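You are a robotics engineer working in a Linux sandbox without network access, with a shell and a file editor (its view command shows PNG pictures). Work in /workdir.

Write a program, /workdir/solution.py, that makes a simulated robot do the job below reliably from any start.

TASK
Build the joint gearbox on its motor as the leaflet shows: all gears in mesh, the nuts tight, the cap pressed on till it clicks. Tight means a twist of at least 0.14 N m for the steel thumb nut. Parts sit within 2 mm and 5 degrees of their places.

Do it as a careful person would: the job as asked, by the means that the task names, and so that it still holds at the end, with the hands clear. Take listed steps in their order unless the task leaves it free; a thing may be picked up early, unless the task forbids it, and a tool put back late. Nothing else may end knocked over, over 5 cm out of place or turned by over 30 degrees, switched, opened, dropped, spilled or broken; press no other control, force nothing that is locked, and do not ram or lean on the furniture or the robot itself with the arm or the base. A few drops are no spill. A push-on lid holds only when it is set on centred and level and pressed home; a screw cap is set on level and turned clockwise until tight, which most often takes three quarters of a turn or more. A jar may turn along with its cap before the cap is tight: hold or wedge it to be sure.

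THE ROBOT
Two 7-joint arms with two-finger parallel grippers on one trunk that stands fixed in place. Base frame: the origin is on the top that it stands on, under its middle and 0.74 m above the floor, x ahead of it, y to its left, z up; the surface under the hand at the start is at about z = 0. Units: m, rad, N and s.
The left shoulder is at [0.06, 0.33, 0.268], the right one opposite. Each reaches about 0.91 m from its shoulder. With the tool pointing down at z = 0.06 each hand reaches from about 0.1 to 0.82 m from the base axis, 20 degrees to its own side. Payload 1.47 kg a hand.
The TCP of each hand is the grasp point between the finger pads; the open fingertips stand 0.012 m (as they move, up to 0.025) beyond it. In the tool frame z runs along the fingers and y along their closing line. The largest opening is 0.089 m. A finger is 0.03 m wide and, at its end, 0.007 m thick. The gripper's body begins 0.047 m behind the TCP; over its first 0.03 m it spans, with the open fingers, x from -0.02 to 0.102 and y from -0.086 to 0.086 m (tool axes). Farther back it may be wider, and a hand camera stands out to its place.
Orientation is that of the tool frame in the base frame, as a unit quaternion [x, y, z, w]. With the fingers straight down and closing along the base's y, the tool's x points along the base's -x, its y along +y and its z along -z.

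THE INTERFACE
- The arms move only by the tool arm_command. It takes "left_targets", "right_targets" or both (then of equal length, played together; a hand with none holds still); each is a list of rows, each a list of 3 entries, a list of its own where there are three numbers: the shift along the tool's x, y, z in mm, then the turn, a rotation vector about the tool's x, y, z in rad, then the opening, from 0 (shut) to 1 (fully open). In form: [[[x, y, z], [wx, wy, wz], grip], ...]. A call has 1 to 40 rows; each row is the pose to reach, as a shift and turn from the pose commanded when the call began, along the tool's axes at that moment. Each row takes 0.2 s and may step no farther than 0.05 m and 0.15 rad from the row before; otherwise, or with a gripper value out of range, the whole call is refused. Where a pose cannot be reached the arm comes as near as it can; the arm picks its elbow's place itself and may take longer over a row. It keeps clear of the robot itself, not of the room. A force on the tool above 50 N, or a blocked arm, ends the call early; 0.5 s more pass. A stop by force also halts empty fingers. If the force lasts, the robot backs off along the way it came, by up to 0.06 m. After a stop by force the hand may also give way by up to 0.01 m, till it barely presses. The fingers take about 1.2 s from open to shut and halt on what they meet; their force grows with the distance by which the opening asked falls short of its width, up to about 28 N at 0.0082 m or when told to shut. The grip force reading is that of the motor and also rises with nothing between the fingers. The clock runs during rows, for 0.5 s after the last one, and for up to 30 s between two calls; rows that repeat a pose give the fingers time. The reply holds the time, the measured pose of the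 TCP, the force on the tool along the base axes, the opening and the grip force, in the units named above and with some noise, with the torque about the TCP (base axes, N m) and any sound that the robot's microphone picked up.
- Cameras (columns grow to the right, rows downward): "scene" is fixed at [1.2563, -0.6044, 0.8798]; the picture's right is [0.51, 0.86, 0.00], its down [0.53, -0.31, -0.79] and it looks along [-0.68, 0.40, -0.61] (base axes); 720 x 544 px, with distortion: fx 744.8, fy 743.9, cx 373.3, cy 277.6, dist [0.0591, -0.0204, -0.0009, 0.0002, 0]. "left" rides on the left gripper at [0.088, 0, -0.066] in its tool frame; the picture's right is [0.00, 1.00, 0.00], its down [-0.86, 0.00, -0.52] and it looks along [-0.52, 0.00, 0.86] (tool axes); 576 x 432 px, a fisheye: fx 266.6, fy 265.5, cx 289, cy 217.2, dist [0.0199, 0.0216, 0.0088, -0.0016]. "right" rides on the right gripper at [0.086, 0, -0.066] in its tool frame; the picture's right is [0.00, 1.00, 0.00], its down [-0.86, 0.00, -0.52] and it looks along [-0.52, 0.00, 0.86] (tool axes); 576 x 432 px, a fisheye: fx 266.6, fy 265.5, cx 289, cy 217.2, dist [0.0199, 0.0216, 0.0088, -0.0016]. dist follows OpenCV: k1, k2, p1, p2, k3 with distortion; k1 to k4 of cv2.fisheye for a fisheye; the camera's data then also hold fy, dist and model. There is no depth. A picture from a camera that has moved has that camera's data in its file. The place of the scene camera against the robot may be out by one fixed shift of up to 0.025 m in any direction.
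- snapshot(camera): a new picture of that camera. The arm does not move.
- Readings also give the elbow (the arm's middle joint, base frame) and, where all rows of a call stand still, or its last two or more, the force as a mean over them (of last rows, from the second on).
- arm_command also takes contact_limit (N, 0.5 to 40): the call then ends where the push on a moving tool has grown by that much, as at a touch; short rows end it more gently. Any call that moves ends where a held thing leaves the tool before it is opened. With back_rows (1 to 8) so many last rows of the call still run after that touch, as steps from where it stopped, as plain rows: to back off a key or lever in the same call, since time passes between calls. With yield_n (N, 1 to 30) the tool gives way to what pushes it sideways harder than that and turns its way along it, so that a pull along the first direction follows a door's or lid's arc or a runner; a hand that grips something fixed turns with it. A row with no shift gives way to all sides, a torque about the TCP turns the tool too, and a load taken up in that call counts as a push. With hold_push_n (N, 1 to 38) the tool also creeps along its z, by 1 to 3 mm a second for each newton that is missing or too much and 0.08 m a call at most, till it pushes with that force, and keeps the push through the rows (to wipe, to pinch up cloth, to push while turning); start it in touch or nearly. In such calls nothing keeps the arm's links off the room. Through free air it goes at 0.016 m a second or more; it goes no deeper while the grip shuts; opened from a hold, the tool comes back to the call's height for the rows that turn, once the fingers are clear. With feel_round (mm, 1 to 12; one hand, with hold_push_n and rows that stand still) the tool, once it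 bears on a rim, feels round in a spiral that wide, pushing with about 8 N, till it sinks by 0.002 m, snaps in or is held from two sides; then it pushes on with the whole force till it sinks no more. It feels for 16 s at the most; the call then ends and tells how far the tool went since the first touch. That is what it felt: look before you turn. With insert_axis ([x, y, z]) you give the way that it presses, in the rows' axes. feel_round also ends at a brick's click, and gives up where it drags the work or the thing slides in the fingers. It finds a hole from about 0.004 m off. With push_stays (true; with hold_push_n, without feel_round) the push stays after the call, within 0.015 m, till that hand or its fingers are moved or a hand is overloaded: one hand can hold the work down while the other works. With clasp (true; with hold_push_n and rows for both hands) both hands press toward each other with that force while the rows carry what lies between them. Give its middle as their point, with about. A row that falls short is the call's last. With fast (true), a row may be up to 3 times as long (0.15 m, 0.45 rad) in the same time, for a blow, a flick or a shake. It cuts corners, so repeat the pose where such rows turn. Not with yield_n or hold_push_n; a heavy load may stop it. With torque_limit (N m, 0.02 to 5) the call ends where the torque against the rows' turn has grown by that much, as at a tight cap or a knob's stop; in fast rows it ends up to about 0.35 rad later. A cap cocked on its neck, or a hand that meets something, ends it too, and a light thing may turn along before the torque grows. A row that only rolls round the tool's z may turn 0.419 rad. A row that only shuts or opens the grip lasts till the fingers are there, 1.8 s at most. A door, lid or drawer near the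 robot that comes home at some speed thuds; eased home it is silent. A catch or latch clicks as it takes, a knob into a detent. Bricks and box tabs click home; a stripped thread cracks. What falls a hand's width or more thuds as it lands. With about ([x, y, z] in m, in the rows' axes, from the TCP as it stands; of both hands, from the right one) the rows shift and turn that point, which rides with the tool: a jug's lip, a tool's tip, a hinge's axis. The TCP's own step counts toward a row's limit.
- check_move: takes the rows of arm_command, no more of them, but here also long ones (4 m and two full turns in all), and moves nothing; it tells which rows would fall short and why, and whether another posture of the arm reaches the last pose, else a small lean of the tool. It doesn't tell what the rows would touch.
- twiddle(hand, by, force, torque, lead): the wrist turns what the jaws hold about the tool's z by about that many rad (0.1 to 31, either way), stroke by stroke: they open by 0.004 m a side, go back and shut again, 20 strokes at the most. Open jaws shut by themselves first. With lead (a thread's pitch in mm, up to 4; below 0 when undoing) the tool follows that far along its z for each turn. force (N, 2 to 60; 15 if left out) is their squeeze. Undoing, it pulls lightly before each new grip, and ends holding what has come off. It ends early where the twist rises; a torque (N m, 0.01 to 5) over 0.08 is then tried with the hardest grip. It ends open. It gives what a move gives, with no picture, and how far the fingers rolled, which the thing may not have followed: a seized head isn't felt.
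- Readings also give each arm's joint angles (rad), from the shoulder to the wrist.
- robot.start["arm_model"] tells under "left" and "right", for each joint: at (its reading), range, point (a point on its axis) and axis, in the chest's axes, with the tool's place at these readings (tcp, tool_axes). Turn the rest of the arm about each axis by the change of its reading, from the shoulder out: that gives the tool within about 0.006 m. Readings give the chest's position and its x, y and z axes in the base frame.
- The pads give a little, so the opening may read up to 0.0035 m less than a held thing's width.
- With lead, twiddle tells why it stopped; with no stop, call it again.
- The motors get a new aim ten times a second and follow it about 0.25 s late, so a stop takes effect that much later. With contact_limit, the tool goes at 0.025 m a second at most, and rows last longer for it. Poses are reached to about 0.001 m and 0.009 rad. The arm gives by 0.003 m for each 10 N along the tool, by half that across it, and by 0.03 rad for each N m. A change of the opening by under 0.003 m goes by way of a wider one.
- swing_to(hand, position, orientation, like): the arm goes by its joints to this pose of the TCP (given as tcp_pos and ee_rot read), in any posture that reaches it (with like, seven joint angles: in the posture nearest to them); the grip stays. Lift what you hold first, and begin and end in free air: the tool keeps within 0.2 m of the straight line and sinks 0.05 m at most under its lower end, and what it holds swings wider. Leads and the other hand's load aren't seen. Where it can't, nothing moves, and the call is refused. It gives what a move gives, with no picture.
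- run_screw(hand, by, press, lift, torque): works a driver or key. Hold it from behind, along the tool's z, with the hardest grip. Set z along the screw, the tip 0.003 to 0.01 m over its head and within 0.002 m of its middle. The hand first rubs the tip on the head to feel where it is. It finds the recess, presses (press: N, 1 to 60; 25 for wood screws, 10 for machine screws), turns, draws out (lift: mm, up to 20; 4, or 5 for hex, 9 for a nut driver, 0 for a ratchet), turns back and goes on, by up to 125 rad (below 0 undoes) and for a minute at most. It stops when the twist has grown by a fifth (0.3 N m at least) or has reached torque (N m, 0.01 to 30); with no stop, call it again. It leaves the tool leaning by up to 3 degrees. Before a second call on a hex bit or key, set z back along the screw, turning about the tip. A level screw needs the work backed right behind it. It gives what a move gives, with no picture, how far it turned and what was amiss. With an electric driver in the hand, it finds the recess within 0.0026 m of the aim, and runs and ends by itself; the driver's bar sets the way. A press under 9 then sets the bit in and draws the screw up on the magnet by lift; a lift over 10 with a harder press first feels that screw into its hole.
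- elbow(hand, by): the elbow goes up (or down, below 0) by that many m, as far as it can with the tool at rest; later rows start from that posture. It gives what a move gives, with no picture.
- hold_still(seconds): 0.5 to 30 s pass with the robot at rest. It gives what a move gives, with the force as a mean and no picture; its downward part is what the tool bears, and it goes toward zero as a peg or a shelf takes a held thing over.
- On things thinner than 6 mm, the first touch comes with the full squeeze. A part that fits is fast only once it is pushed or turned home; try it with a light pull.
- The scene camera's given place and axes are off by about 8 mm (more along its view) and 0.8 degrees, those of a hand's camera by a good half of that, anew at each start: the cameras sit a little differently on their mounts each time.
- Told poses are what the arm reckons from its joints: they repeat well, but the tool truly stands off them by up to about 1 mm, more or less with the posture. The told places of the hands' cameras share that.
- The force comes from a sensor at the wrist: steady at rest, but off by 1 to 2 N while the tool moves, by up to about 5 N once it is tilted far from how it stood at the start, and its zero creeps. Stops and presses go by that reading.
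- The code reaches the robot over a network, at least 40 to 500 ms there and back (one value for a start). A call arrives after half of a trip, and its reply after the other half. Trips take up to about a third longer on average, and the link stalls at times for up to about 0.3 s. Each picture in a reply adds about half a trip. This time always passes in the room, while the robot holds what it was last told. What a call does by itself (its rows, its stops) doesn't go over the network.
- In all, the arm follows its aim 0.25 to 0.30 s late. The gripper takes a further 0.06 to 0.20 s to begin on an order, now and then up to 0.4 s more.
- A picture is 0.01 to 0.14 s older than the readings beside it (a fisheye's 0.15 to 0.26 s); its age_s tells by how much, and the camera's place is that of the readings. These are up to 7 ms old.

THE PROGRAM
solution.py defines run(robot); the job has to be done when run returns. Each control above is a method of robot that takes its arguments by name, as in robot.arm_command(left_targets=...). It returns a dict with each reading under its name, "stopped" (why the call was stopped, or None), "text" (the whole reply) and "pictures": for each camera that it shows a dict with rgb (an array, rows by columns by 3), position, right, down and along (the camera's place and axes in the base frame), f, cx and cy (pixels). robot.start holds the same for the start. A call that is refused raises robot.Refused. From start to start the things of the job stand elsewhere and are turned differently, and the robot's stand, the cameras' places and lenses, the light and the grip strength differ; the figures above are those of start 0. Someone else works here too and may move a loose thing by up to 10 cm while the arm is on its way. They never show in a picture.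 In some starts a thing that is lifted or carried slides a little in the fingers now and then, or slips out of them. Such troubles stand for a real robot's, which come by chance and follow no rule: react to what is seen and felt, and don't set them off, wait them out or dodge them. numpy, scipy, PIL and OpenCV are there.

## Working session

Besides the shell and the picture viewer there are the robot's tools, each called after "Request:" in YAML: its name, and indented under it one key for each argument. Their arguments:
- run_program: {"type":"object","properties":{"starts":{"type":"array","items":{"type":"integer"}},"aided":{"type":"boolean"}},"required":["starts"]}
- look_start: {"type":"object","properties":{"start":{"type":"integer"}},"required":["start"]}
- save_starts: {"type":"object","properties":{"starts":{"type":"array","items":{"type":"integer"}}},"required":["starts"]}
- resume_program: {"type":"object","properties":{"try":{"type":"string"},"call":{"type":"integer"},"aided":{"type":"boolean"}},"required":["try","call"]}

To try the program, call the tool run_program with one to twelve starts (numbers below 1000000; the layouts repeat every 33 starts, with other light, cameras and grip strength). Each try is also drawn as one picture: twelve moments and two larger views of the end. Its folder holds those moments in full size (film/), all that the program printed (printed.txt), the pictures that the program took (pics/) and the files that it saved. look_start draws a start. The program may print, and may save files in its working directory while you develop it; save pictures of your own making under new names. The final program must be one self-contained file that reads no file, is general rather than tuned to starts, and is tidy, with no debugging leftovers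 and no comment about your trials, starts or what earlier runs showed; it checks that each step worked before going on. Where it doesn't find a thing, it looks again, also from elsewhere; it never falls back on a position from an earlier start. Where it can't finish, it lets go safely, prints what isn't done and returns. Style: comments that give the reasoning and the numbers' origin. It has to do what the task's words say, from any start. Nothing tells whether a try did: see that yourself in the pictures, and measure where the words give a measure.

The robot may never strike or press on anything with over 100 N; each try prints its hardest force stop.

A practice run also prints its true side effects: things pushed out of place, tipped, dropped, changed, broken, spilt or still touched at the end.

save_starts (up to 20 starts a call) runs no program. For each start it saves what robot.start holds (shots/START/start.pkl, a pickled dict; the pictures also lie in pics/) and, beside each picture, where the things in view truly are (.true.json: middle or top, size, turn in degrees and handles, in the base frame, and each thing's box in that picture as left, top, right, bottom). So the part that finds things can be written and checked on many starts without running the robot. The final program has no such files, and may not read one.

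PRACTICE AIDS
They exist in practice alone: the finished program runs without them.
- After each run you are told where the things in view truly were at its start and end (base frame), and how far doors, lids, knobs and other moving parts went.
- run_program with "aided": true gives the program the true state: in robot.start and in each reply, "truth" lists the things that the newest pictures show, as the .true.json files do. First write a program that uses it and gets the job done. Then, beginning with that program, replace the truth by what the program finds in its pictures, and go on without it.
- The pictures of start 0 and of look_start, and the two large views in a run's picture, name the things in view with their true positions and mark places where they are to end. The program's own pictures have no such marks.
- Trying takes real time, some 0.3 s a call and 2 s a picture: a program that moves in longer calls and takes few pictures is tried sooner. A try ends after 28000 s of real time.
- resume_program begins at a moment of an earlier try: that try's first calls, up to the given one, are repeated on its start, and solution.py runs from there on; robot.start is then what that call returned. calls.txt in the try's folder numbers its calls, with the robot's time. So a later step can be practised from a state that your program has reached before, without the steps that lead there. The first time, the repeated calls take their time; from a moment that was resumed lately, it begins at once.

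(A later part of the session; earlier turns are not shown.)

View /workdir/runs/004_start7/pics/000_scene.png

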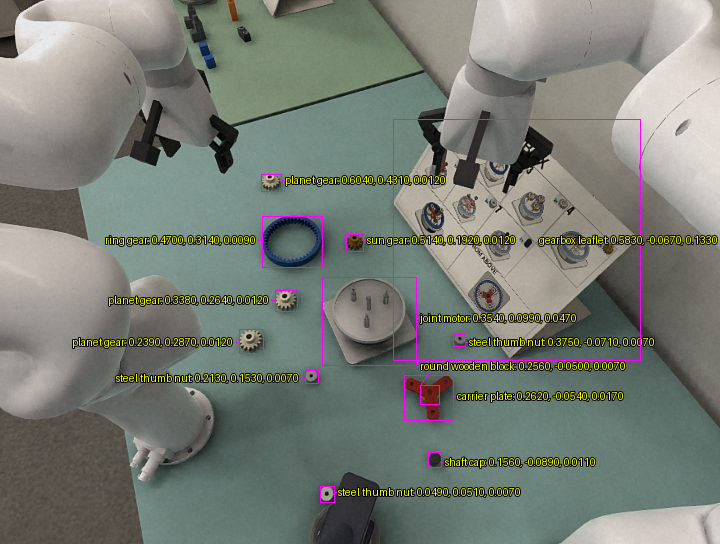

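```bash
cd /workdir; mkdir -p dev; cat > dev/layouts.py <<'E'
import json,pickle,numpy as np,cv2
def things(s):
    out={}
    for c in ('scene','left','right'):
        for t in json.load(open(f'/workdir/shots/{s}/pics/000_{c}.true.json'))['things']:
            out.setdefault((t['name'],tuple(t['centre'])),[t,''])[1]+=c[0]
    return out
if __name__=='__main__':
    W=np.full((6*330,6*330,3),255,np.uint8)
    col={'ring gear':(255,0,0),'planet gear':(0,160,0),'sun gear':(0,160,220),'carrier plate':(0,0,255),'steel thumb nut':(120,120,120),'shaft cap':(0,0,0),'joint motor':(200,0,200),'gearbox leaflet':(200,200,0),'round wooden block':(0,100,200)}
    for s in range(36):
        im=np.full((330,330,3),255,np.uint8)
        P=lambda x,y:(int(165-y*230),int(290-x*230))
        T=things(s); d=pickle.load(open(f'/workdir/shots/{s}/start.pkl','rb'))
        miss=[]
        for (n,c),(t,v) in T.items():
            if 's' not in v: miss.append(n)
            if n in('gearbox leaflet','joint motor'):
                a=np.radians(t['yaw']);R=np.array([[np.cos(a),-np.sin(a)],[np.sin(a),np.cos(a)]])
                pts=[P(*(np.array(c[:2])+R@np.array([i*t['size'][0]/2,j*t['size'][1]/2]))) for i,j in((1,1),(1,-1),(-1,-1),(-1,1))]
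                cv2.polylines(im,[np.array(pts)],True,col[n],1)
            else: cv2.circle(im,P(*c[:2]),int(t['size'][0]*115)+1,col[n],-1 if n!='ring gear' else 2)
        for h in('left','right'):
            p=d['arm_model'][h]['point'][0]; cv2.circle(im,P(p[0],p[1]),15,(0,0,0),1); cv2.circle(im,P(p[0],p[1]),int(.72*230),(220,220,220),1)
            cv2.drawMarker(im,P(*d[h+'_tcp_pos'][:2]),(0,0,0),cv2.MARKER_CROSS,8)
        cv2.circle(im,P(0,0),10,(0,0,0),1)
        cv2.putText(im,str(s),(5,20),0,.7,(0,0,0),2); cv2.rectangle(im,(0,0),(329,329),(0,0,0))
        W[s//6*330:s//6*330+330,s%6*330:s%6*330+330]=im
        m=[t for (n,c),(t,v) in T.items() if n=='joint motor'][0]
        print(s,len(T),'motor',m['centre'],m['yaw'],m['size'],'sh',d['arm_model']['left']['point'][0],d['arm_model']['right']['point'][0],np.round(d['chest position'],3),'z',d['left_tcp_pos'][2],d['right_tcp_pos'][2],'scene misses',miss, np.round(d['pictures']['scene']['position'],2), d['pictures']['left']['f'], d['pictures']['left']['model'])
    cv2.imwrite('/workdir/pics/layouts.png',W)
E
python3 dev/layouts.py
```

```text
0 13 motor [0.43, 0.03, 0.047] 0.0 [0.14, 0.14, 0.094] sh [0.06, 0.33, 0.0] [0.06, -0.33, 0.0] [ 0.    -0.     0.268] z 0.3098 0.2982 scene misses [] [ 1.26 -0.6   0.88] 266.6 fisheye
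1 13 motor [0.396, -0.141, 0.047] -45.0 [0.14, 0.14, 0.094] sh [0.06, 0.33, 0.0] [0.06, -0.33, 0.0] [0.    0.    0.268] z 0.259 0.2707 scene misses [] [-0.27  0.24  0.67] 266.6 fisheye
2 13 motor [0.53, 0.03, 0.047] 0.0 [0.14, 0.14, 0.094] sh [0.06, 0.33, 0.0] [0.06, -0.33, 0.0] [0.    0.    0.268] z 0.2718 0.3003 scene misses [] [ 1.06 -0.64  0.72] 266.6 fisheye
3 13 motor [0.28, 0.12, 0.047] -90.0 [0.14, 0.14, 0.094] sh [0.06, 0.33, 0.0] [0.06, -0.33, 0.0] [ 0.    -0.     0.268] z 0.2788 0.2745 scene misses [] [0.06 0.15 1.07] 266.6 fisheye
4 12 motor [0.53, 0.03, 0.047] 0.0 [0.14, 0.14, 0.094] sh [0.06, 0.33, 0.0] [0.06, -0.33, 0.0] [-0.    -0.     0.268] z 0.3123 0.294 scene misses [] [ 1.03 -0.37  0.82] 266.6 fisheye
5 13 motor [0.38, 0.22, 0.047] -90.0 [0.14, 0.14, 0.094] sh [0.06, 0.33, 0.0] [0.06, -0.33, 0.0] [0.    0.    0.268] z 0.3083 0.3135 scene misses [] [ 0.27 -0.5   0.63] 266.6 fisheye
6 13 motor [0.43, 0.03, 0.047] 0.0 [0.14, 0.14, 0.094] sh [0.06, 0.33, 0.0] [0.06, -0.33, 0.0] [0.    0.    0.268] z 0.332 0.2156 scene misses [] [ 1.14 -0.26  0.64] 266.6 fisheye
7 13 motor [0.354, 0.099, 0.047] -135.0 [0.14, 0.14, 0.094] sh [0.06, 0.33, 0.0] [0.06, -0.33, 0.0] [ 0.    -0.     0.268] z 0.266 0.3363 scene misses [] [-0.06 -0.05  0.85] 266.6 fisheye
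8 13 motor [0.33, 0.17, 0.047] -90.0 [0.14, 0.14, 0.094] sh [0.06, 0.33, 0.0] [0.06, -0.33, 0.0] [-0.     0.     0.268] z 0.3417 0.2892 scene misses [] [ 0.12 -0.53  0.61] 266.6 fisheye
9 12 motor [0.53, 0.03, 0.047] 0.0 [0.14, 0.14, 0.094] sh [0.06, 0.33, 0.0] [0.06, -0.33, 0.0] [-0.    -0.     0.268] z 0.3606 0.2937 scene misses [] [ 0.95 -0.25  0.86] 266.6 fisheye
10 13 motor [0.37, -0.03, 0.047] -180.0 [0.14, 0.14, 0.094] sh [0.06, 0.33, 0.0] [0.06, -0.33, 0.0] [ 0.    -0.     0.268] z 0.2908 0.2713 scene misses [] [-0.11  0.28  0.89] 266.6 fisheye
11 13 motor [0.38, 0.12, 0.047] -90.0 [0.14, 0.14, 0.094] sh [0.06, 0.33, 0.0] [0.06, -0.33, 0.0] [ 0.    -0.     0.268] z 0.2894 0.2595 scene misses [] [ 0.14 -0.78  0.46] 266.6 fisheye
12 13 motor [0.53, 0.03, 0.047] 0.0 [0.14, 0.14, 0.094] sh [0.06, 0.33, 0.0] [0.06, -0.33, 0.0] [ 0.    -0.     0.268] z 0.2686 0.3286 scene misses [] [ 1.08 -0.33  0.76] 266.6 fisheye
13 12 motor [0.53, 0.03, 0.047] 0.0 [0.14, 0.14, 0.094] sh [0.06, 0.33, 0.0] [0.06, -0.33, 0.0] [-0.    -0.     0.268] z 0.3634 0.2704 scene misses [] [ 1.24 -0.4   0.66] 266.6 fisheye
14 13 motor [0.38, 0.12, 0.047] -90.0 [0.14, 0.14, 0.094] sh [0.06, 0.33, 0.0] [0.06, -0.33, 0.0] [-0.     0.     0.268] z 0.3622 0.272 scene misses [] [-0.13 -0.2   0.86] 266.6 fisheye
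15 13 motor [0.283, 0.028, 0.047] -135.0 [0.14, 0.14, 0.094] sh [0.06, 0.33, 0.0] [0.06, -0.33, 0.0] [-0.     0.     0.268] z 0.3655 0.2951 scene misses [] [-0.57  0.17  1.16] 266.6 fisheye
16 13 motor [0.38, 0.12, 0.047] -90.0 [0.14, 0.14, 0.094] sh [0.06, 0.33, 0.0] [0.06, -0.33, 0.0] [-0.    -0.     0.268] z 0.2801 0.3252 scene misses [] [0.13 0.07 1.01] 266.6 fisheye
17 13 motor [0.38, 0.22, 0.047] -90.0 [0.14, 0.14, 0.094] sh [0.06, 0.33, 0.0] [0.06, -0.33, 0.0] [ 0.    -0.     0.268] z 0.3662 0.2912 scene misses [] [-0.05  1.07  0.98] 266.6 fisheye
18 13 motor [0.283, 0.028, 0.047] -135.0 [0.14, 0.14, 0.094] sh [0.06, 0.33, 0.0] [0.06, -0.33, 0.0] [0.    0.    0.268] z 0.3038 0.3216 scene misses [] [0.56 0.74 0.61] 266.6 fisheye
19 13 motor [0.37, -0.03, 0.047] -180.0 [0.14, 0.14, 0.094] sh [0.06, 0.33, 0.0] [0.06, -0.33, 0.0] [-0.    -0.     0.268] z 0.306 0.2631 scene misses [] [1.03 0.33 0.72] 266.6 fisheye
20 13 motor [0.396, -0.141, 0.047] -45.0 [0.14, 0.14, 0.094] sh [0.06, 0.33, 0.0] [0.06, -0.33, 0.0] [-0.    -0.     0.268] z 0.3266 0.2745 scene misses [] [ 0.2  -0.31  1.  ] 266.6 fisheye
21 13 motor [0.37, -0.03, 0.047] -180.0 [0.14, 0.14, 0.094] sh [0.06, 0.33, 0.0] [0.06, -0.33, 0.0] [-0.    -0.     0.268] z 0.3403 0.3358 scene misses [] [0.92 0.32 0.87] 266.6 fisheye
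22 12 motor [0.53, 0.03, 0.047] 0.0 [0.14, 0.14, 0.094] sh [0.06, 0.33, 0.0] [0.06, -0.33, 0.0] [0.    0.    0.268] z 0.3298 0.3288 scene misses [] [ 1.12 -0.48  1.11] 266.6 fisheye
23 13 motor [0.33, 0.12, 0.047] -90.0 [0.14, 0.14, 0.094] sh [0.06, 0.33, 0.0] [0.06, -0.33, 0.0] [-0.    -0.     0.268] z 0.3083 0.3472 scene misses [] [0.   0.06 1.06] 266.6 fisheye
24 12 motor [0.53, 0.03, 0.047] 0.0 [0.14, 0.14, 0.094] sh [0.06, 0.33, 0.0] [0.06, -0.33, 0.0] [ 0.    -0.     0.268] z 0.3183 0.3638 scene misses [] [ 1.06 -0.54  0.65] 266.6 fisheye
25 13 motor [0.47, -0.03, 0.047] -180.0 [0.14, 0.14, 0.094] sh [0.06, 0.33, 0.0] [0.06, -0.33, 0.0] [-0.    -0.     0.268] z 0.3013 0.3178 scene misses [] [1.04 0.3  0.82] 266.6 fisheye
26 13 motor [0.33, 0.17, 0.047] -90.0 [0.14, 0.14, 0.094] sh [0.06, 0.33, 0.0] [0.06, -0.33, 0.0] [-0.    -0.     0.268] z 0.3663 0.2733 scene misses [] [0.07 0.07 1.04] 266.6 fisheye
27 13 motor [0.43, 0.03, 0.047] 0.0 [0.14, 0.14, 0.094] sh [0.06, 0.33, 0.0] [0.06, -0.33, 0.0] [-0.    -0.     0.268] z 0.2839 0.3366 scene misses [] [ 0.87 -0.53  0.81] 266.6 fisheye
28 13 motor [0.53, 0.03, 0.047] 0.0 [0.14, 0.14, 0.094] sh [0.06, 0.33, 0.0] [0.06, -0.33, 0.0] [0.    0.    0.268] z 0.2958 0.2968 scene misses [] [ 0.97 -0.71  0.72] 266.6 fisheye
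29 12 motor [0.53, 0.03, 0.047] 0.0 [0.14, 0.14, 0.094] sh [0.06, 0.33, 0.0] [0.06, -0.33, 0.0] [-0.    -0.     0.268] z 0.3201 0.3213 scene misses [] [ 0.99 -0.65  0.78] 266.6 fisheye
30 13 motor [0.47, -0.03, 0.047] 180.0 [0.14, 0.14, 0.094] sh [0.06, 0.33, 0.0] [0.06, -0.33, 0.0] [-0.     0.     0.268] z 0.319 0.3112 scene misses [] [1.05 0.11 0.83] 266.6 fisheye
31 13 motor [0.53, 0.03, 0.047] 0.0 [0.14, 0.14, 0.094] sh [0.06, 0.33, 0.0] [0.06, -0.33, 0.0] [-0.     0.     0.268] z 0.2776 0.268 scene misses [] [-0.22 -0.2   0.62] 266.6 fisheye
32 13 motor [0.53, 0.03, 0.047] 0.0 [0.14, 0.14, 0.094] sh [0.06, 0.33, 0.0] [0.06, -0.33, 0.0] [-0.    -0.     0.268] z 0.287 0.2953 scene misses [] [ 0.9  -0.52  0.77] 266.6 fisheye
33 13 motor [0.43, 0.03, 0.047] 0.0 [0.14, 0.14, 0.094] sh [0.06, 0.33, 0.0] [0.06, -0.33, 0.0] [-0.    -0.     0.268] z 0.3026 0.3655 scene misses [] [ 0.97 -0.56  1.15] 266.6 fisheye
34 13 motor [0.396, -0.141, 0.047] -45.0 [0.14, 0.14, 0.094] sh [0.06, 0.33, 0.0] [0.06, -0.33, 0.0] [0.    0.    0.268] z 0.2359 0.3096 scene misses [] [ 0.66 -1.11  0.9 ] 266.6 fisheye
35 12 motor [0.53, 0.03, 0.047] 0.0 [0.14, 0.14, 0.094] sh [0.06, 0.33, 0.0] [0.06, -0.33, 0.0] [-0.    -0.     0.268] z 0.2564 0.3645 scene misses [] [ 1.06 -0.5   0.82] 266.6 fisheye
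```

View /workdir/pics/layouts.png

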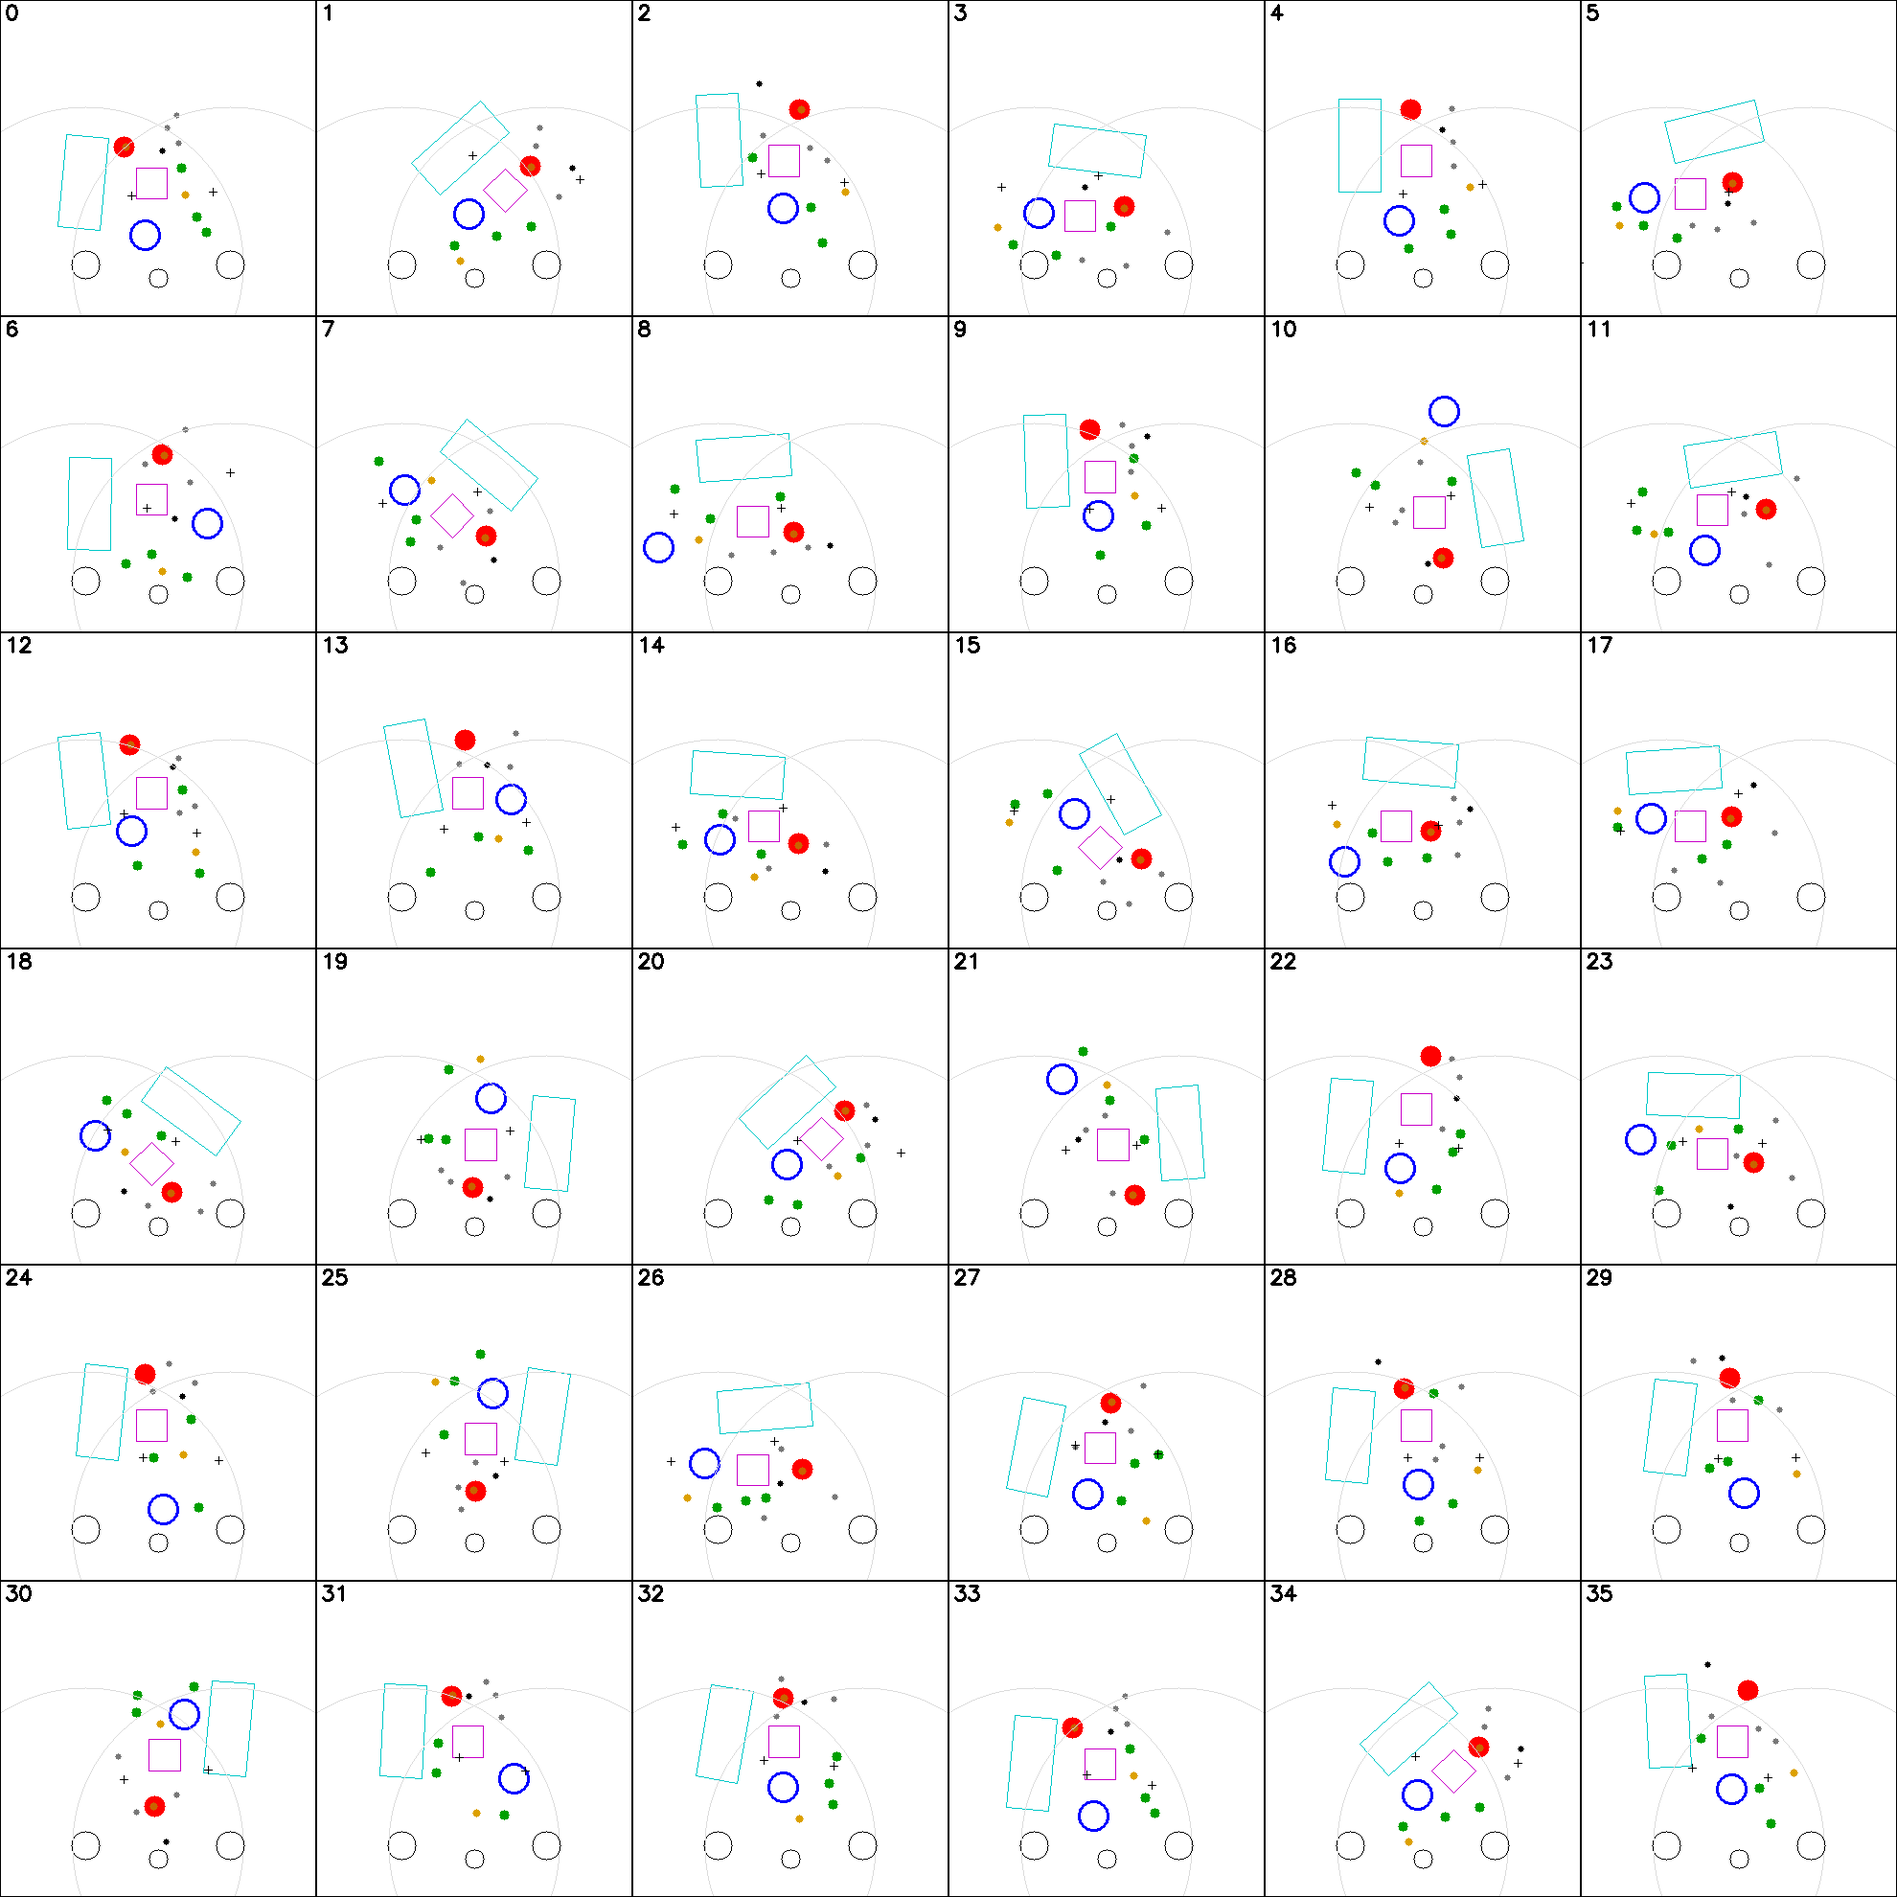

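```bash
cd /workdir; cat > dev/base0.py <<'E'
import numpy as np, pickle, time
from scipy.spatial.transform import Rotation as Rot
def down(yaw, tilt=0.0):
    # tool pointing down, camera side (tool x) toward yaw+180; tilt: tool z leans toward camera-opposite side
    return Rot.from_euler('z',yaw).as_matrix()@np.diag([-1.,1,-1])@Rot.from_euler('y',-tilt).as_matrix()
class Bot:
    def __init__(s,robot):
        s.r=robot; s.last=robot.start; s.grip={'left':1.,'right':1.}; s.n=0; s.log=[]
    def pose(s,h):
        return np.array(s.last[h+'_tcp_pos']),Rot.from_quat(s.last[h+'_ee_rot']).as_matrix()
    def call(s,name,show=False,**k):
        t=time.time()
        o=getattr(s.r,name)(**k)
        if name!='check_move' and 'left_tcp_pos' in o: s.last=o
        if show: print('>>',name,{a:b for a,b in k.items() if 'targets' not in a},'\n',o['text'],'\nkeys',list(o), list(o.get('pictures',{})),'real',time.time()-t)
        return o
    def go(s,h,p,R=None,grip=None,step=.04,show=False,hold=0,**k):
        p0,R0=s.pose(h)
        if R is None: R=R0
        if grip is not None: s.grip[h]=grip
        d=R0.T@(np.array(p)-p0); w=Rot.from_matrix(R0.T@R).as_rotvec()
        n=int(max(1,np.ceil(np.linalg.norm(d)/step),np.ceil(np.linalg.norm(w)/.14)))
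        rows=[[list(map(float,d*1000*i/n)),list(map(float,w*i/n)),s.grip[h]] for i in range(1,n+1)]
        rows+=[rows[-1]]*hold
        o=s.call('arm_command',show=show,**{h+'_targets':rows},**k)
        p1,R1=s.pose(h)
        print('go',h,np.round(p,4),'err',np.round((p1-p)*1000,2),np.round(Rot.from_matrix(R1@R.T).as_rotvec(),4),o['stopped'],'t',o['t'],'F',o[h+'_force'],'w',o[h+'_grip_width'])
        return o
    def snap(s,c,tag=''):
        o=s.call('snapshot',camera=c,show=s.n==0); s.n+=1
        s.log.append((tag,c,{k:v for k,v in o.items()},{k:v for k,v in s.last.items() if k!='pictures'}))
        return o
    def save(s): pickle.dump(s.log,open('log.pkl','wb'))
E
cat dev/base0.py > solution.py; cat >> solution.py <<'E'
def run(robot):
    b=Bot(robot)
    print(robot.start.get('truth'))
    o=b.go('right',[.3,-.35,.3],down(0),show=True)
    print(b.call('check_move',show=True,right_targets=[[[-600,0,200],[0,0,0],1]]))
    # leaflet
    for x in (.33,.43,.53):
        b.go('left',[x,.2,.25],down(np.pi/2,0.35)); b.snap('left','leaf')
    b.go('left',[.43,.19,.16],down(np.pi/2,0.35)); b.snap('left','leaf')
    b.go('left',[.43,.03,.2],down(np.pi/2)); b.snap('left','motor')
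    b.go('left',[.43,.03,.125],down(np.pi/2)); b.snap('left','motor')
    b.go('left',[.43,.03,.125],down(0)); b.snap('left','motor')
    b.go('left',[.48,.03,.125],down(0,-.4)); b.snap('left','motor')
    b.go('left',[.43,.03,.2],down(0))
    b.go('left',[.25,.06,.1],down(0))
    b.go('left',[.25,.06,.05],down(0)); b.snap('left','ring')
    b.go('left',[.25,.06,.2],down(0))
    b.go('left',[.62,.13,.2],down(0))
    b.go('left',[.62,.14,.05],down(0)); b.snap('left','carrier')
    b.go('left',[.62,.13,.25],down(0))
    b.go('left',[.3,.13,.3],down(0))
    for tag,p in (('planet',[.275,-.174]),('sun',[.376,-.124]),('nut',[.612,-.093]),('cap',[.574,-.02])):
        b.go('right',[p[0]+.02,p[1],.15],down(0))
        b.go('right',[p[0]+.02,p[1],.035],down(0)); b.snap('right',tag)
        b.go('right',[p[0]+.02,p[1],.15],down(0))
    b.save()
E
```

```text
(no output)
```

Request:
run_program:
  starts: [0]
  aided: true

```text
start 0: the program ran to its end; ended at 57 s after 44 calls; force stops 0; side effects: none; picture: runs/005_start0/film.png
truly, at the start (base frame, m): ring gear middle [0.192, 0.06, 0.009], turned 19.0 degrees; planet gear middle [0.207, -0.22, 0.012], turned -96.0 degrees; planet gear middle [0.275, -0.174, 0.012], turned 0.0 degrees; planet gear middle [0.5, -0.108, 0.012], turned -27.0 degrees; sun gear middle [0.376, -0.124, 0.012], turned -125.0 degrees; carrier plate middle [0.594, 0.153, 0.017], turned 5.0 degrees; steel thumb nut middle [0.739, -0.086, 0.007], turned 159.0 degrees; steel thumb nut middle [0.682, -0.043, 0.007], turned -137.0 degrees; steel thumb nut middle [0.612, -0.093, 0.007], turned 81.0 degrees; shaft cap middle [0.574, -0.02, 0.011], turned -105.0 degrees; joint motor middle [0.43, 0.03, 0.047], turned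 0.0 degrees; gearbox leaflet middle [0.432, 0.339, 0.133], turned -5.0 degrees; round wooden block middle [0.595, 0.146, 0.007], turned -97.0 degrees
truly, at the end (base frame, m): ring gear middle [0.192, 0.06, 0.009], turned 19.0 degrees; planet gear middle [0.207, -0.22, 0.012], turned -96.0 degrees; planet gear middle [0.275, -0.174, 0.012], turned 0.0 degrees; planet gear middle [0.5, -0.108, 0.012], turned -27.0 degrees; sun gear middle [0.376, -0.124, 0.012], turned -125.0 degrees; carrier plate middle [0.594, 0.153, 0.017], turned 5.0 degrees; steel thumb nut middle [0.739, -0.086, 0.007], turned 159.0 degrees; steel thumb nut middle [0.682, -0.043, 0.007], turned -137.0 degrees; steel thumb nut middle [0.612, -0.093, 0.007], turned 81.0 degrees; shaft cap middle [0.574, -0.02, 0.011], turned -105.0 degrees; joint motor middle [0.43, 0.03, 0.047], turned 0.0 degrees; round wooden block middle [0.595, 0.146, 0.007], turned -97.0 degrees; gearbox leaflet middle [0.432, 0.339, 0.133], turned -5.0 degrees
e t 15.2 F [0.1, -0.3, 0.2] w 0.0888
go left [0.43  0.03  0.125] err [ 0.  -0.2  0.1] [-0.002 -0.002  0.004] None t 18.6 F [0.3, 0.1, 0.0] w 0.0888
go left [0.48  0.03  0.125] err [-0.9  0.3  0. ] [ 0.002  -0.0013 -0.0004] None t 21.0 F [0.2, 0.5, -0.1] w 0.0888
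go left [0.43 0.03 0.2 ] err [-0.2 -0.1 -0.6] [0.002 0.008 0.   ] None t 22.7 F [0.0, 0.1, 0.2] w 0.0888
go left [0.25 0.06 0.1 ] err [ 1.   0.8 -0.9] [-0.004 -0.01  -0.002] None t 24.6 F [0.1, 0.0, 0.2] w 0.0888
go left [0.25 0.06 0.05] err [-0.4 -1.2 -0.2] [0.004 0.004 0.   ] None t 25.8 F [0.4, 0.1, 0.4] w 0.0888
go left [0.25 0.06 0.2 ] err [0.3 0.8 0.8] [-0.002  0.    -0.002] None t 27.6 F [0.5, 0.0, 0.0] w 0.0888
go left [0.62 0.13 0.2 ] err [ 0.5  1.2 -0.1] [ 0.     0.004 -0.002] None t 30.3 F [0.4, 0.1, 0.3] w 0.0888
go left [0.62 0.14 0.05] err [0.6 0.  0.8] [-0.004 -0.006  0.008] None t 31.8 F [0.4, -0.1, 0.6] w 0.0888
go left [0.62 0.13 0.25] err [-0.4 -0.7 -1.4] [0.002 0.    0.   ] None t 34.6 F [0.1, 0.2, 0.0] w 0.0888
go left [0.3  0.13 0.3 ] err [0.7 0.3 1.5] [ 0.002  0.    -0.002] None t 37.9 F [0.4, 0.1, 0.1] w 0.0888
go right [ 0.295 -0.174  0.15 ] err [-0.6 -0.9 -0.5] [-0.004  0.002  0.   ] None t 39.8 F [-0.2, 0.0, 0.4] w 0.0888
go right [ 0.295 -0.174  0.035] err [-0.1  0.8  0.9] [-0.002  0.004  0.   ] None t 41.1 F [-0.2, 0.3, 0.1] w 0.0888
go right [ 0.295 -0.174  0.15 ] err [ 0.1 -0.2 -0.3] [ 0.008 -0.008  0.   ] None t 42.8 F [-0.2, 0.5, -0.2] w 0.0888
go right [ 0.396 -0.124  0.15 ] err [ 0.  -0.2  0.5] [-0.004  0.006  0.   ] None t 44.1 F [-0.1, 0.0, -0.5] w 0.0888
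go right [ 0.396 -0.124  0.035] err [ 0.2  0.3 -0.5] [0.002 0.    0.   ] None t 45.6 F [0.1, -0.1, 0.1] w 0.0888
go right [ 0.396 -0.124  0.15 ] err [ 0.1 -0.6 -0.3] [-0.002 -0.004  0.   ] None t 47.4 F [-0.1, 0.0, -0.2] w 0.0888
go right [ 0.632 -0.093  0.15 ] err [-1.1  0.9 -0.9] [0.006 0.006 0.002] None t 49.5 F [0.0, 0.3, -0.1] w 0.0888
go right [ 0.632 -0.093  0.035] err [ 0.5 -1.6 -0.2] [-0.006 -0.002  0.002] None t 50.9 F [-0.1, 0.1, 0.1] w 0.0888
go right [ 0.632 -0.093  0.15 ] err [-0.2  0.5  1.2] [ 0.004  0.    -0.008] None t 52.5 F [-0.2, 0.1, -0.5] w 0.0888
go right [ 0.594 -0.02   0.15 ] err [-0.6 -0.7 -0.6] [-0.004 -0.006  0.006] None t 53.8 F [0.0, 0.0, 0.1] w 0.0888
go right [ 0.594 -0.02   0.035] err [ 0.3  0.4 -0.6] [ 0.     0.002 -0.002] None t 55.2 F [0.0, 0.0, 0.3] w 0.0888
go right [ 0.594 -0.02   0.15 ] err [-0.3  0.2 -0.2] [ 0.002  0.    -0.002] None t 56.8 F [-0.3, -0.1, -0.3] w 0.0888
```

```bash
cd /workdir; ls -R runs/005_start0; head -c 7000 runs/005_start0/printed.txt; cat runs/005_start0/calls.txt | head -20
```

```text
runs/005_start0:
calls.txt
film
film.png
log.pkl
pics
printed.txt
solution.py

runs/005_start0/film:
00_0s.png
01_7s.png
02_14s.png
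03_19s.png
04_25s.png
05_30s.png
06_30s.png
07_38s.png
08_44s.png
09_49s.png
10_55s.png
11_57s.png

runs/005_start0/pics:
000_left.json
000_left.png
000_right.json
000_right.png
000_scene.json
000_scene.png
004_left.json
004_left.png
007_left.json
007_left.png
009_left.json
009_left.png
011_left.json
011_left.png
014_left.json
014_left.png
016_left.json
016_left.png
018_left.json
018_left.png
021_left.json
021_left.png
026_left.json
026_left.png
031_left.json
031_left.png
037_right.json
037_right.png
042_right.json
042_right.png
047_right.json
047_right.png
052_right.json
052_right.png
[{'name': 'ring gear', 'centre': [0.192, 0.06, 0.009], 'size': [0.122, 0.122, 0.017], 'yaw': 19.0, 'tilt': 0, 'foot_top_z': [0.0, 0.017]}, {'name': 'planet gear', 'centre': [0.207, -0.22, 0.012], 'size': [0.041, 0.041, 0.023], 'yaw': -96.0, 'tilt': 0, 'foot_top_z': [0.0, 0.023]}, {'name': 'planet gear', 'centre': [0.275, -0.174, 0.012], 'size': [0.041, 0.041, 0.023], 'yaw': 0.0, 'tilt': 0, 'foot_top_z': [0.0, 0.023]}, {'name': 'planet gear', 'centre': [0.5, -0.108, 0.012], 'size': [0.041, 0.041, 0.023], 'yaw': -27.0, 'tilt': 0, 'foot_top_z': [0.0, 0.023]}, {'name': 'sun gear', 'centre': [0.376, -0.124, 0.012], 'size': [0.034, 0.034, 0.023], 'yaw': -125.0, 'tilt': 0, 'foot_top_z': [0.0, 0.023]}, {'name': 'carrier plate', 'centre': [0.594, 0.153, 0.017], 'size': [0.088, 0.076, 0.006], 'yaw': 5.0, 'tilt': 0, 'foot_top_z': [0.014, 0.02]}, {'name': 'steel thumb nut', 'centre': [0.739, -0.086, 0.007], 'size': [0.021, 0.02, 0.013], 'yaw': 159.0, 'tilt': 0, 'foot_top_z': [0.0, 0.013]}, {'name': 'steel thumb nut', 'centre': [0.682, -0.043, 0.007], 'size': [0.021, 0.02, 0.013], 'yaw': -137.0, 'tilt': 0, 'foot_top_z': [0.0, 0.013]}, {'name': 'steel thumb nut', 'centre': [0.612, -0.093, 0.007], 'size':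 [0.021, 0.02, 0.013], 'yaw': 81.0, 'tilt': 0, 'foot_top_z': [0.0, 0.013]}, {'name': 'shaft cap', 'centre': [0.574, -0.02, 0.011], 'size': [0.018, 0.018, 0.022], 'yaw': -105.0, 'tilt': 0, 'foot_top_z': [0.0, 0.022]}, {'name': 'joint motor', 'centre': [0.43, 0.03, 0.047], 'size': [0.14, 0.14, 0.094], 'yaw': 0.0, 'tilt': 0, 'foot_top_z': [0.0, 0.094]}, {'name': 'gearbox leaflet', 'centre': [0.432, 0.339, 0.133], 'size': [0.42, 0.193, 0.265], 'yaw': -5.0, 'tilt': 0, 'foot_top_z': [0.0, 0.265]}, {'name': 'round wooden block', 'centre': [0.595, 0.146, 0.007], 'size': [0.032, 0.032, 0.014], 'yaw': -97.0, 'tilt': 0, 'foot_top_z': [0.0, 0.014]}]
>> arm_command {} 
 t: 1.5
left_tcp_pos: [0.3726, 0.1217, 0.3097]
left_ee_rot: [0.0, 1.0, -0.001, 0.0]
left_force: [0.2, -0.2, 0.3]
left_torque: [0.02, 0.02, -0.01]
left_grip_width: 0.0888
left_finger_force: 0.0
left_joint angles: [0.794, -0.358, -0.175, 2.159, -0.061, 1.335, -2.496]
left_elbow: [0.028, 0.3749, 0.561]
right_tcp_pos: [0.2997, -0.3498, 0.2994]
right_ee_rot: [0.0, 1.0, 0.001, 0.003]
right_force: [-0.3, 0.2, 0.0]
right_torque: [-0.03, -0.04, 0.0]
right_grip_width: 0.0888
right_finger_force: 0.0
right_joint angles: [1.005, -1.159, -0.599, 2.463, -0.553, 1.73, -2.503]
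right_elbow: [-0.0489, -0.5581, 0.4251]
right joints allow a turn about the tool's z of: [6.283, -1.571]
chest position: [0.0001, -0.0, 0.2679]
chest axes: [[1.0, -0.0001, 0.0], [0.0001, 1.0, 0.0], [0.0, 0.0, 1.0]] 
keys ['stopped', 'text', 't', 'left_tcp_pos', 'left_ee_rot', 'left_force', 'left_torque', 'left_grip_width', 'left_finger_force', 'left_joint angles', 'left_elbow', 'right_tcp_pos', 'right_ee_rot', 'right_force', 'right_torque', 'right_grip_width', 'right_finger_force', 'right_joint angles', 'right_elbow', "right joints allow a turn about the tool's z of", 'chest position', 'chest axes', 'truth', 'pictures'] [] real 0.9078242778778076
go right [ 0.3  -0.35  0.3 ] err [-0.3  0.2 -0.6] [ 0.002 -0.006  0.   ] None t 1.5 F [-0.3, 0.2, 0.0] w 0.0888
>> check_move {} 
 right hand would fall short: row 1 (row 1: joint 7 at its end (1 is at the shoulder); short by 0.135 m and 0.0 rad; no clear posture reaches the last pose from here) 
keys ['stopped', 'text', 'right hand would fall short', 'truth', 'pictures'] [] real 0.5219466686248779
{'stopped': None, 'text': 'right hand would fall short: row 1 (row 1: joint 7 at its end (1 is at the shoulder); short by 0.135 m and 0.0 rad; no clear posture reaches the last pose from here)', 'right hand would fall short': 'row 1 (row 1: joint 7 at its end (1 is at the shoulder); short by 0.135 m and 0.0 rad; no clear posture reaches the last pose from here)', 'truth': [{'name': 'ring gear', 'centre': [0.192, 0.06, 0.009], 'size': [0.122, 0.122, 0.017], 'yaw': 19.0, 'tilt': 0, 'foot_top_z': [0.0, 0.017]}, {'name': 'planet gear', 'centre': [0.207, -0.22, 0.012], 'size': [0.041, 0.041, 0.023], 'yaw': -96.0, 'tilt': 0, 'foot_top_z': [0.0, 0.023]}, {'name': 'planet gear', 'centre': [0.275, -0.174, 0.012], 'size': [0.041, 0.041, 0.023],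 'yaw': 0.0, 'tilt': 0, 'foot_top_z': [0.0, 0.023]}, {'name': 'planet gear', 'centre': [0.5, -0.108, 0.012], 'size': [0.041, 0.041, 0.023], 'yaw': -27.0, 'tilt': 0, 'foot_top_z': [0.0, 0.023]}, {'name': 'sun gear', 'centre': [0.376, -0.124, 0.012], 'size': [0.034, 0.034, 0.023], 'yaw': -125.0, 'tilt': 0, 'foot_top_z': [0.0, 0.023]}, {'name': 'carrier plate', 'centre': [0.594, 0.153, 0.017], 'size': [0.088, 0.076, 0.006], 'yaw': 5.0, 'tilt': 0, 'foot_top_z': [0.014, 0.02]}, {'name': 'steel thumb nut', 'centre': [0.739, -0.086, 0.007], 'size': [0.021, 0.02, 0.013], 'yaw': 159.0, 'tilt': 0, 'foot_top_z': [0.0, 0.013]}, {'name': 'steel thumb nut', 'centre': [0.682, -0.043, 0.007], 'size': [0.021, 0.02, 0.013], 'yaw': -137.0, 'tilt': 0, 'foot_top_z': [0.0, 0.013]}, {'name': 'steel thumb nut', 'centre': [0.612, -0.093, 0.007], 'size': [0.021, 0.02, 0.013], 'yaw': 81.0, 'tilt': 0, 'foot_top_z': [0.0, 0.013]}, {'name': 'shaft cap', 'centre': [0.574, -0.02, 0.011], 'size': [0.018, 0.018, 0.022], 'yaw': -105.0, 'tilt': 0, 'foot_top_z': [0.0, 0.022]}, {'name': 'joint motor', 'centre': [0.43, 0.03, 0.047], 'size': [0.14, 0.14, 0.094], 'yaw': 0.0, 'tilt': 0, 'foot_top_z': [0.0, 0.094]}, {'name': 'gearbox leaflet', 'centre': [0.432, 0.339, 0.133], 'size': [0.42, 0.193, 0.265], 'yaw': -5.0, 'tilt': 0, 'foot_top_z': [0.0, 0.265]}, {'name': 'round wooden block', 'centre': [0.595, 0.146, 0.007], 'size': [0.032, 0.032, 0.014], 'yaw': -97.0, 'tilt': 0, 'foot_top_z': [0.0, 0.014]}], 'pictures': {}}
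go left [0.33 0.2  0.25] err [-0.2 -0.2  0.3] [-0.0018  0.0039  0.0021] None t 4.8 F [0.2, -0.2, -0.1] w 0.0888
>> snapshot {'camera': 'left'} 
 taken 
keys ['stopped', 'text', 'taken', 'truth', 'pictures'] ['left'] real 1.7562332153320312
go left [0.43 0.2  0.25] err [-0.9 -0.3  0.4] [ 0.0024 -0.0063  0.0032] None t 7.2 F [0.1, 0.0, -0.2] w 0.0888
go left [0.53 0.2  0.25] err [ 1.  -0.3  0.3] [-0.0032  0.003  -0.0009] None t 8.8 F [0.2, -0.2, -0.1] w 0.0888
go left [0.43 0.19 0.16] err [ 0.8  0.9 -0.8] [ 0.0012  0.0019 -0.0025] None t 11.3 F [0.2, -0.1, -0.3] w 0.0888
go left [0.43 0.03 0.2 ] err [-0.2 -0.8 -0.1] [ 0.0014  0.0014 -0.0028] None t 13.6 F [-0.1, 0.2, 0.1] w 0.0888
go left [0.43  0.03  0.125] err [0.  0.6 0.1] [-0.     -0.0028 -0.0014] None t 15.2 F [0.1, -0.3, 0.2] w 0.0888
go left [0.43  0.03  0.125] err [ 0.  -0.2  0.1] [-0.002 -0.002  0.004] None t 18.6 F [0.3, 0.1, 0.0] w 0.0888
go left [0.48  0.03  0.125] err [-0.9  0.3  0. ] [ 0.002  -0.0013 -0.0004] None t 21.0 F [0.2, 0.5, -0.1] w 0.0888
go left [0.43 0.03 0.2 ] err [-0.2 -0.1 -0.6] [0.002 0.008 0.   ] None t 22.7 F [0.0, 0.1, 0.2] w 0.0888
go left [0.25 0.06 0.1 ] err [ 1.   0.8 -0.9] [-0.004 -0.01  -0.002] None t 24.6 F [0.1, 0.0, 0.2] w 0.0888
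go left [0.25 0.1 1.5 s arm_command
2 1.6 s check_move
3 4.8 s arm_command
4 5.0 s snapshot
5 7.2 s arm_command
6 7.3 s snapshot
7 8.8 s arm_command
8 8.9 s snapshot
9 11.3 s arm_command
10 11.5 s snapshot
11 13.6 s arm_command
12 13.8 s snapshot
13 15.2 s arm_command
14 15.4 s snapshot
15 18.6 s arm_command
16 18.8 s snapshot
17 21.0 s arm_command
18 21.2 s snapshot
19 22.7 s arm_command
20 24.6 s arm_command
```

```bash
cd /workdir; cat > dev/mont.py <<'E'
import sys,cv2,numpy as np
# usage: mont.py out cols scale [crop x0,y0,x1,y1|-] files...
out,cols,sc,crop=sys.argv[1],int(sys.argv[2]),float(sys.argv[3]),sys.argv[4]
ims=[]
for f in sys.argv[5:]:
    im=cv2.imread(f)
    if crop!='-':
        a=list(map(int,crop.split(','))); im=im[a[1]:a[3],a[0]:a[2]]
    im=cv2.resize(im,None,fx=sc,fy=sc,interpolation=cv2.INTER_CUBIC if sc>1 else cv2.INTER_AREA)
    cv2.putText(im,f.split('/')[-1][:-4],(4,14),0,.5,(0,255,255),1)
    ims.append(im)
h=max(i.shape[0] for i in ims);w=max(i.shape[1] for i in ims)
W=np.zeros((h*((len(ims)+cols-1)//cols),w*cols,3),np.uint8)
for k,i in enumerate(ims): W[k//cols*h:k//cols*h+i.shape[0],k%cols*w:k%cols*w+i.shape[1]]=i
cv2.imwrite(out,W)
E
cd runs/005_start0/pics; python3 - <<'E'
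import cv2,numpy as np
a=[cv2.rotate(cv2.resize(cv2.imread(f'{n}_left.png')[20:380,40:540],None,fx=1.9,fy=1.9,interpolation=cv2.INTER_CUBIC),cv2.ROTATE_180) for n in ('004','007','009','011')]
cv2.imwrite('/workdir/pics/a.png',np.vstack([np.hstack(a[:2]),np.hstack(a[2:])]))
E
python3 /workdir/dev/mont.py /workdir/pics/b.png 2 2.4 100,40,480,340 014_left.png 016_left.png 018_left.png 021_left.png
python3 /workdir/dev/mont.py /workdir/pics/c.png 3 2.2 150,60,430,320 026_left.png 031_left.png 037_right.png 042_right.png 047_right.png 052_right.png
```

```text
(no output)
```

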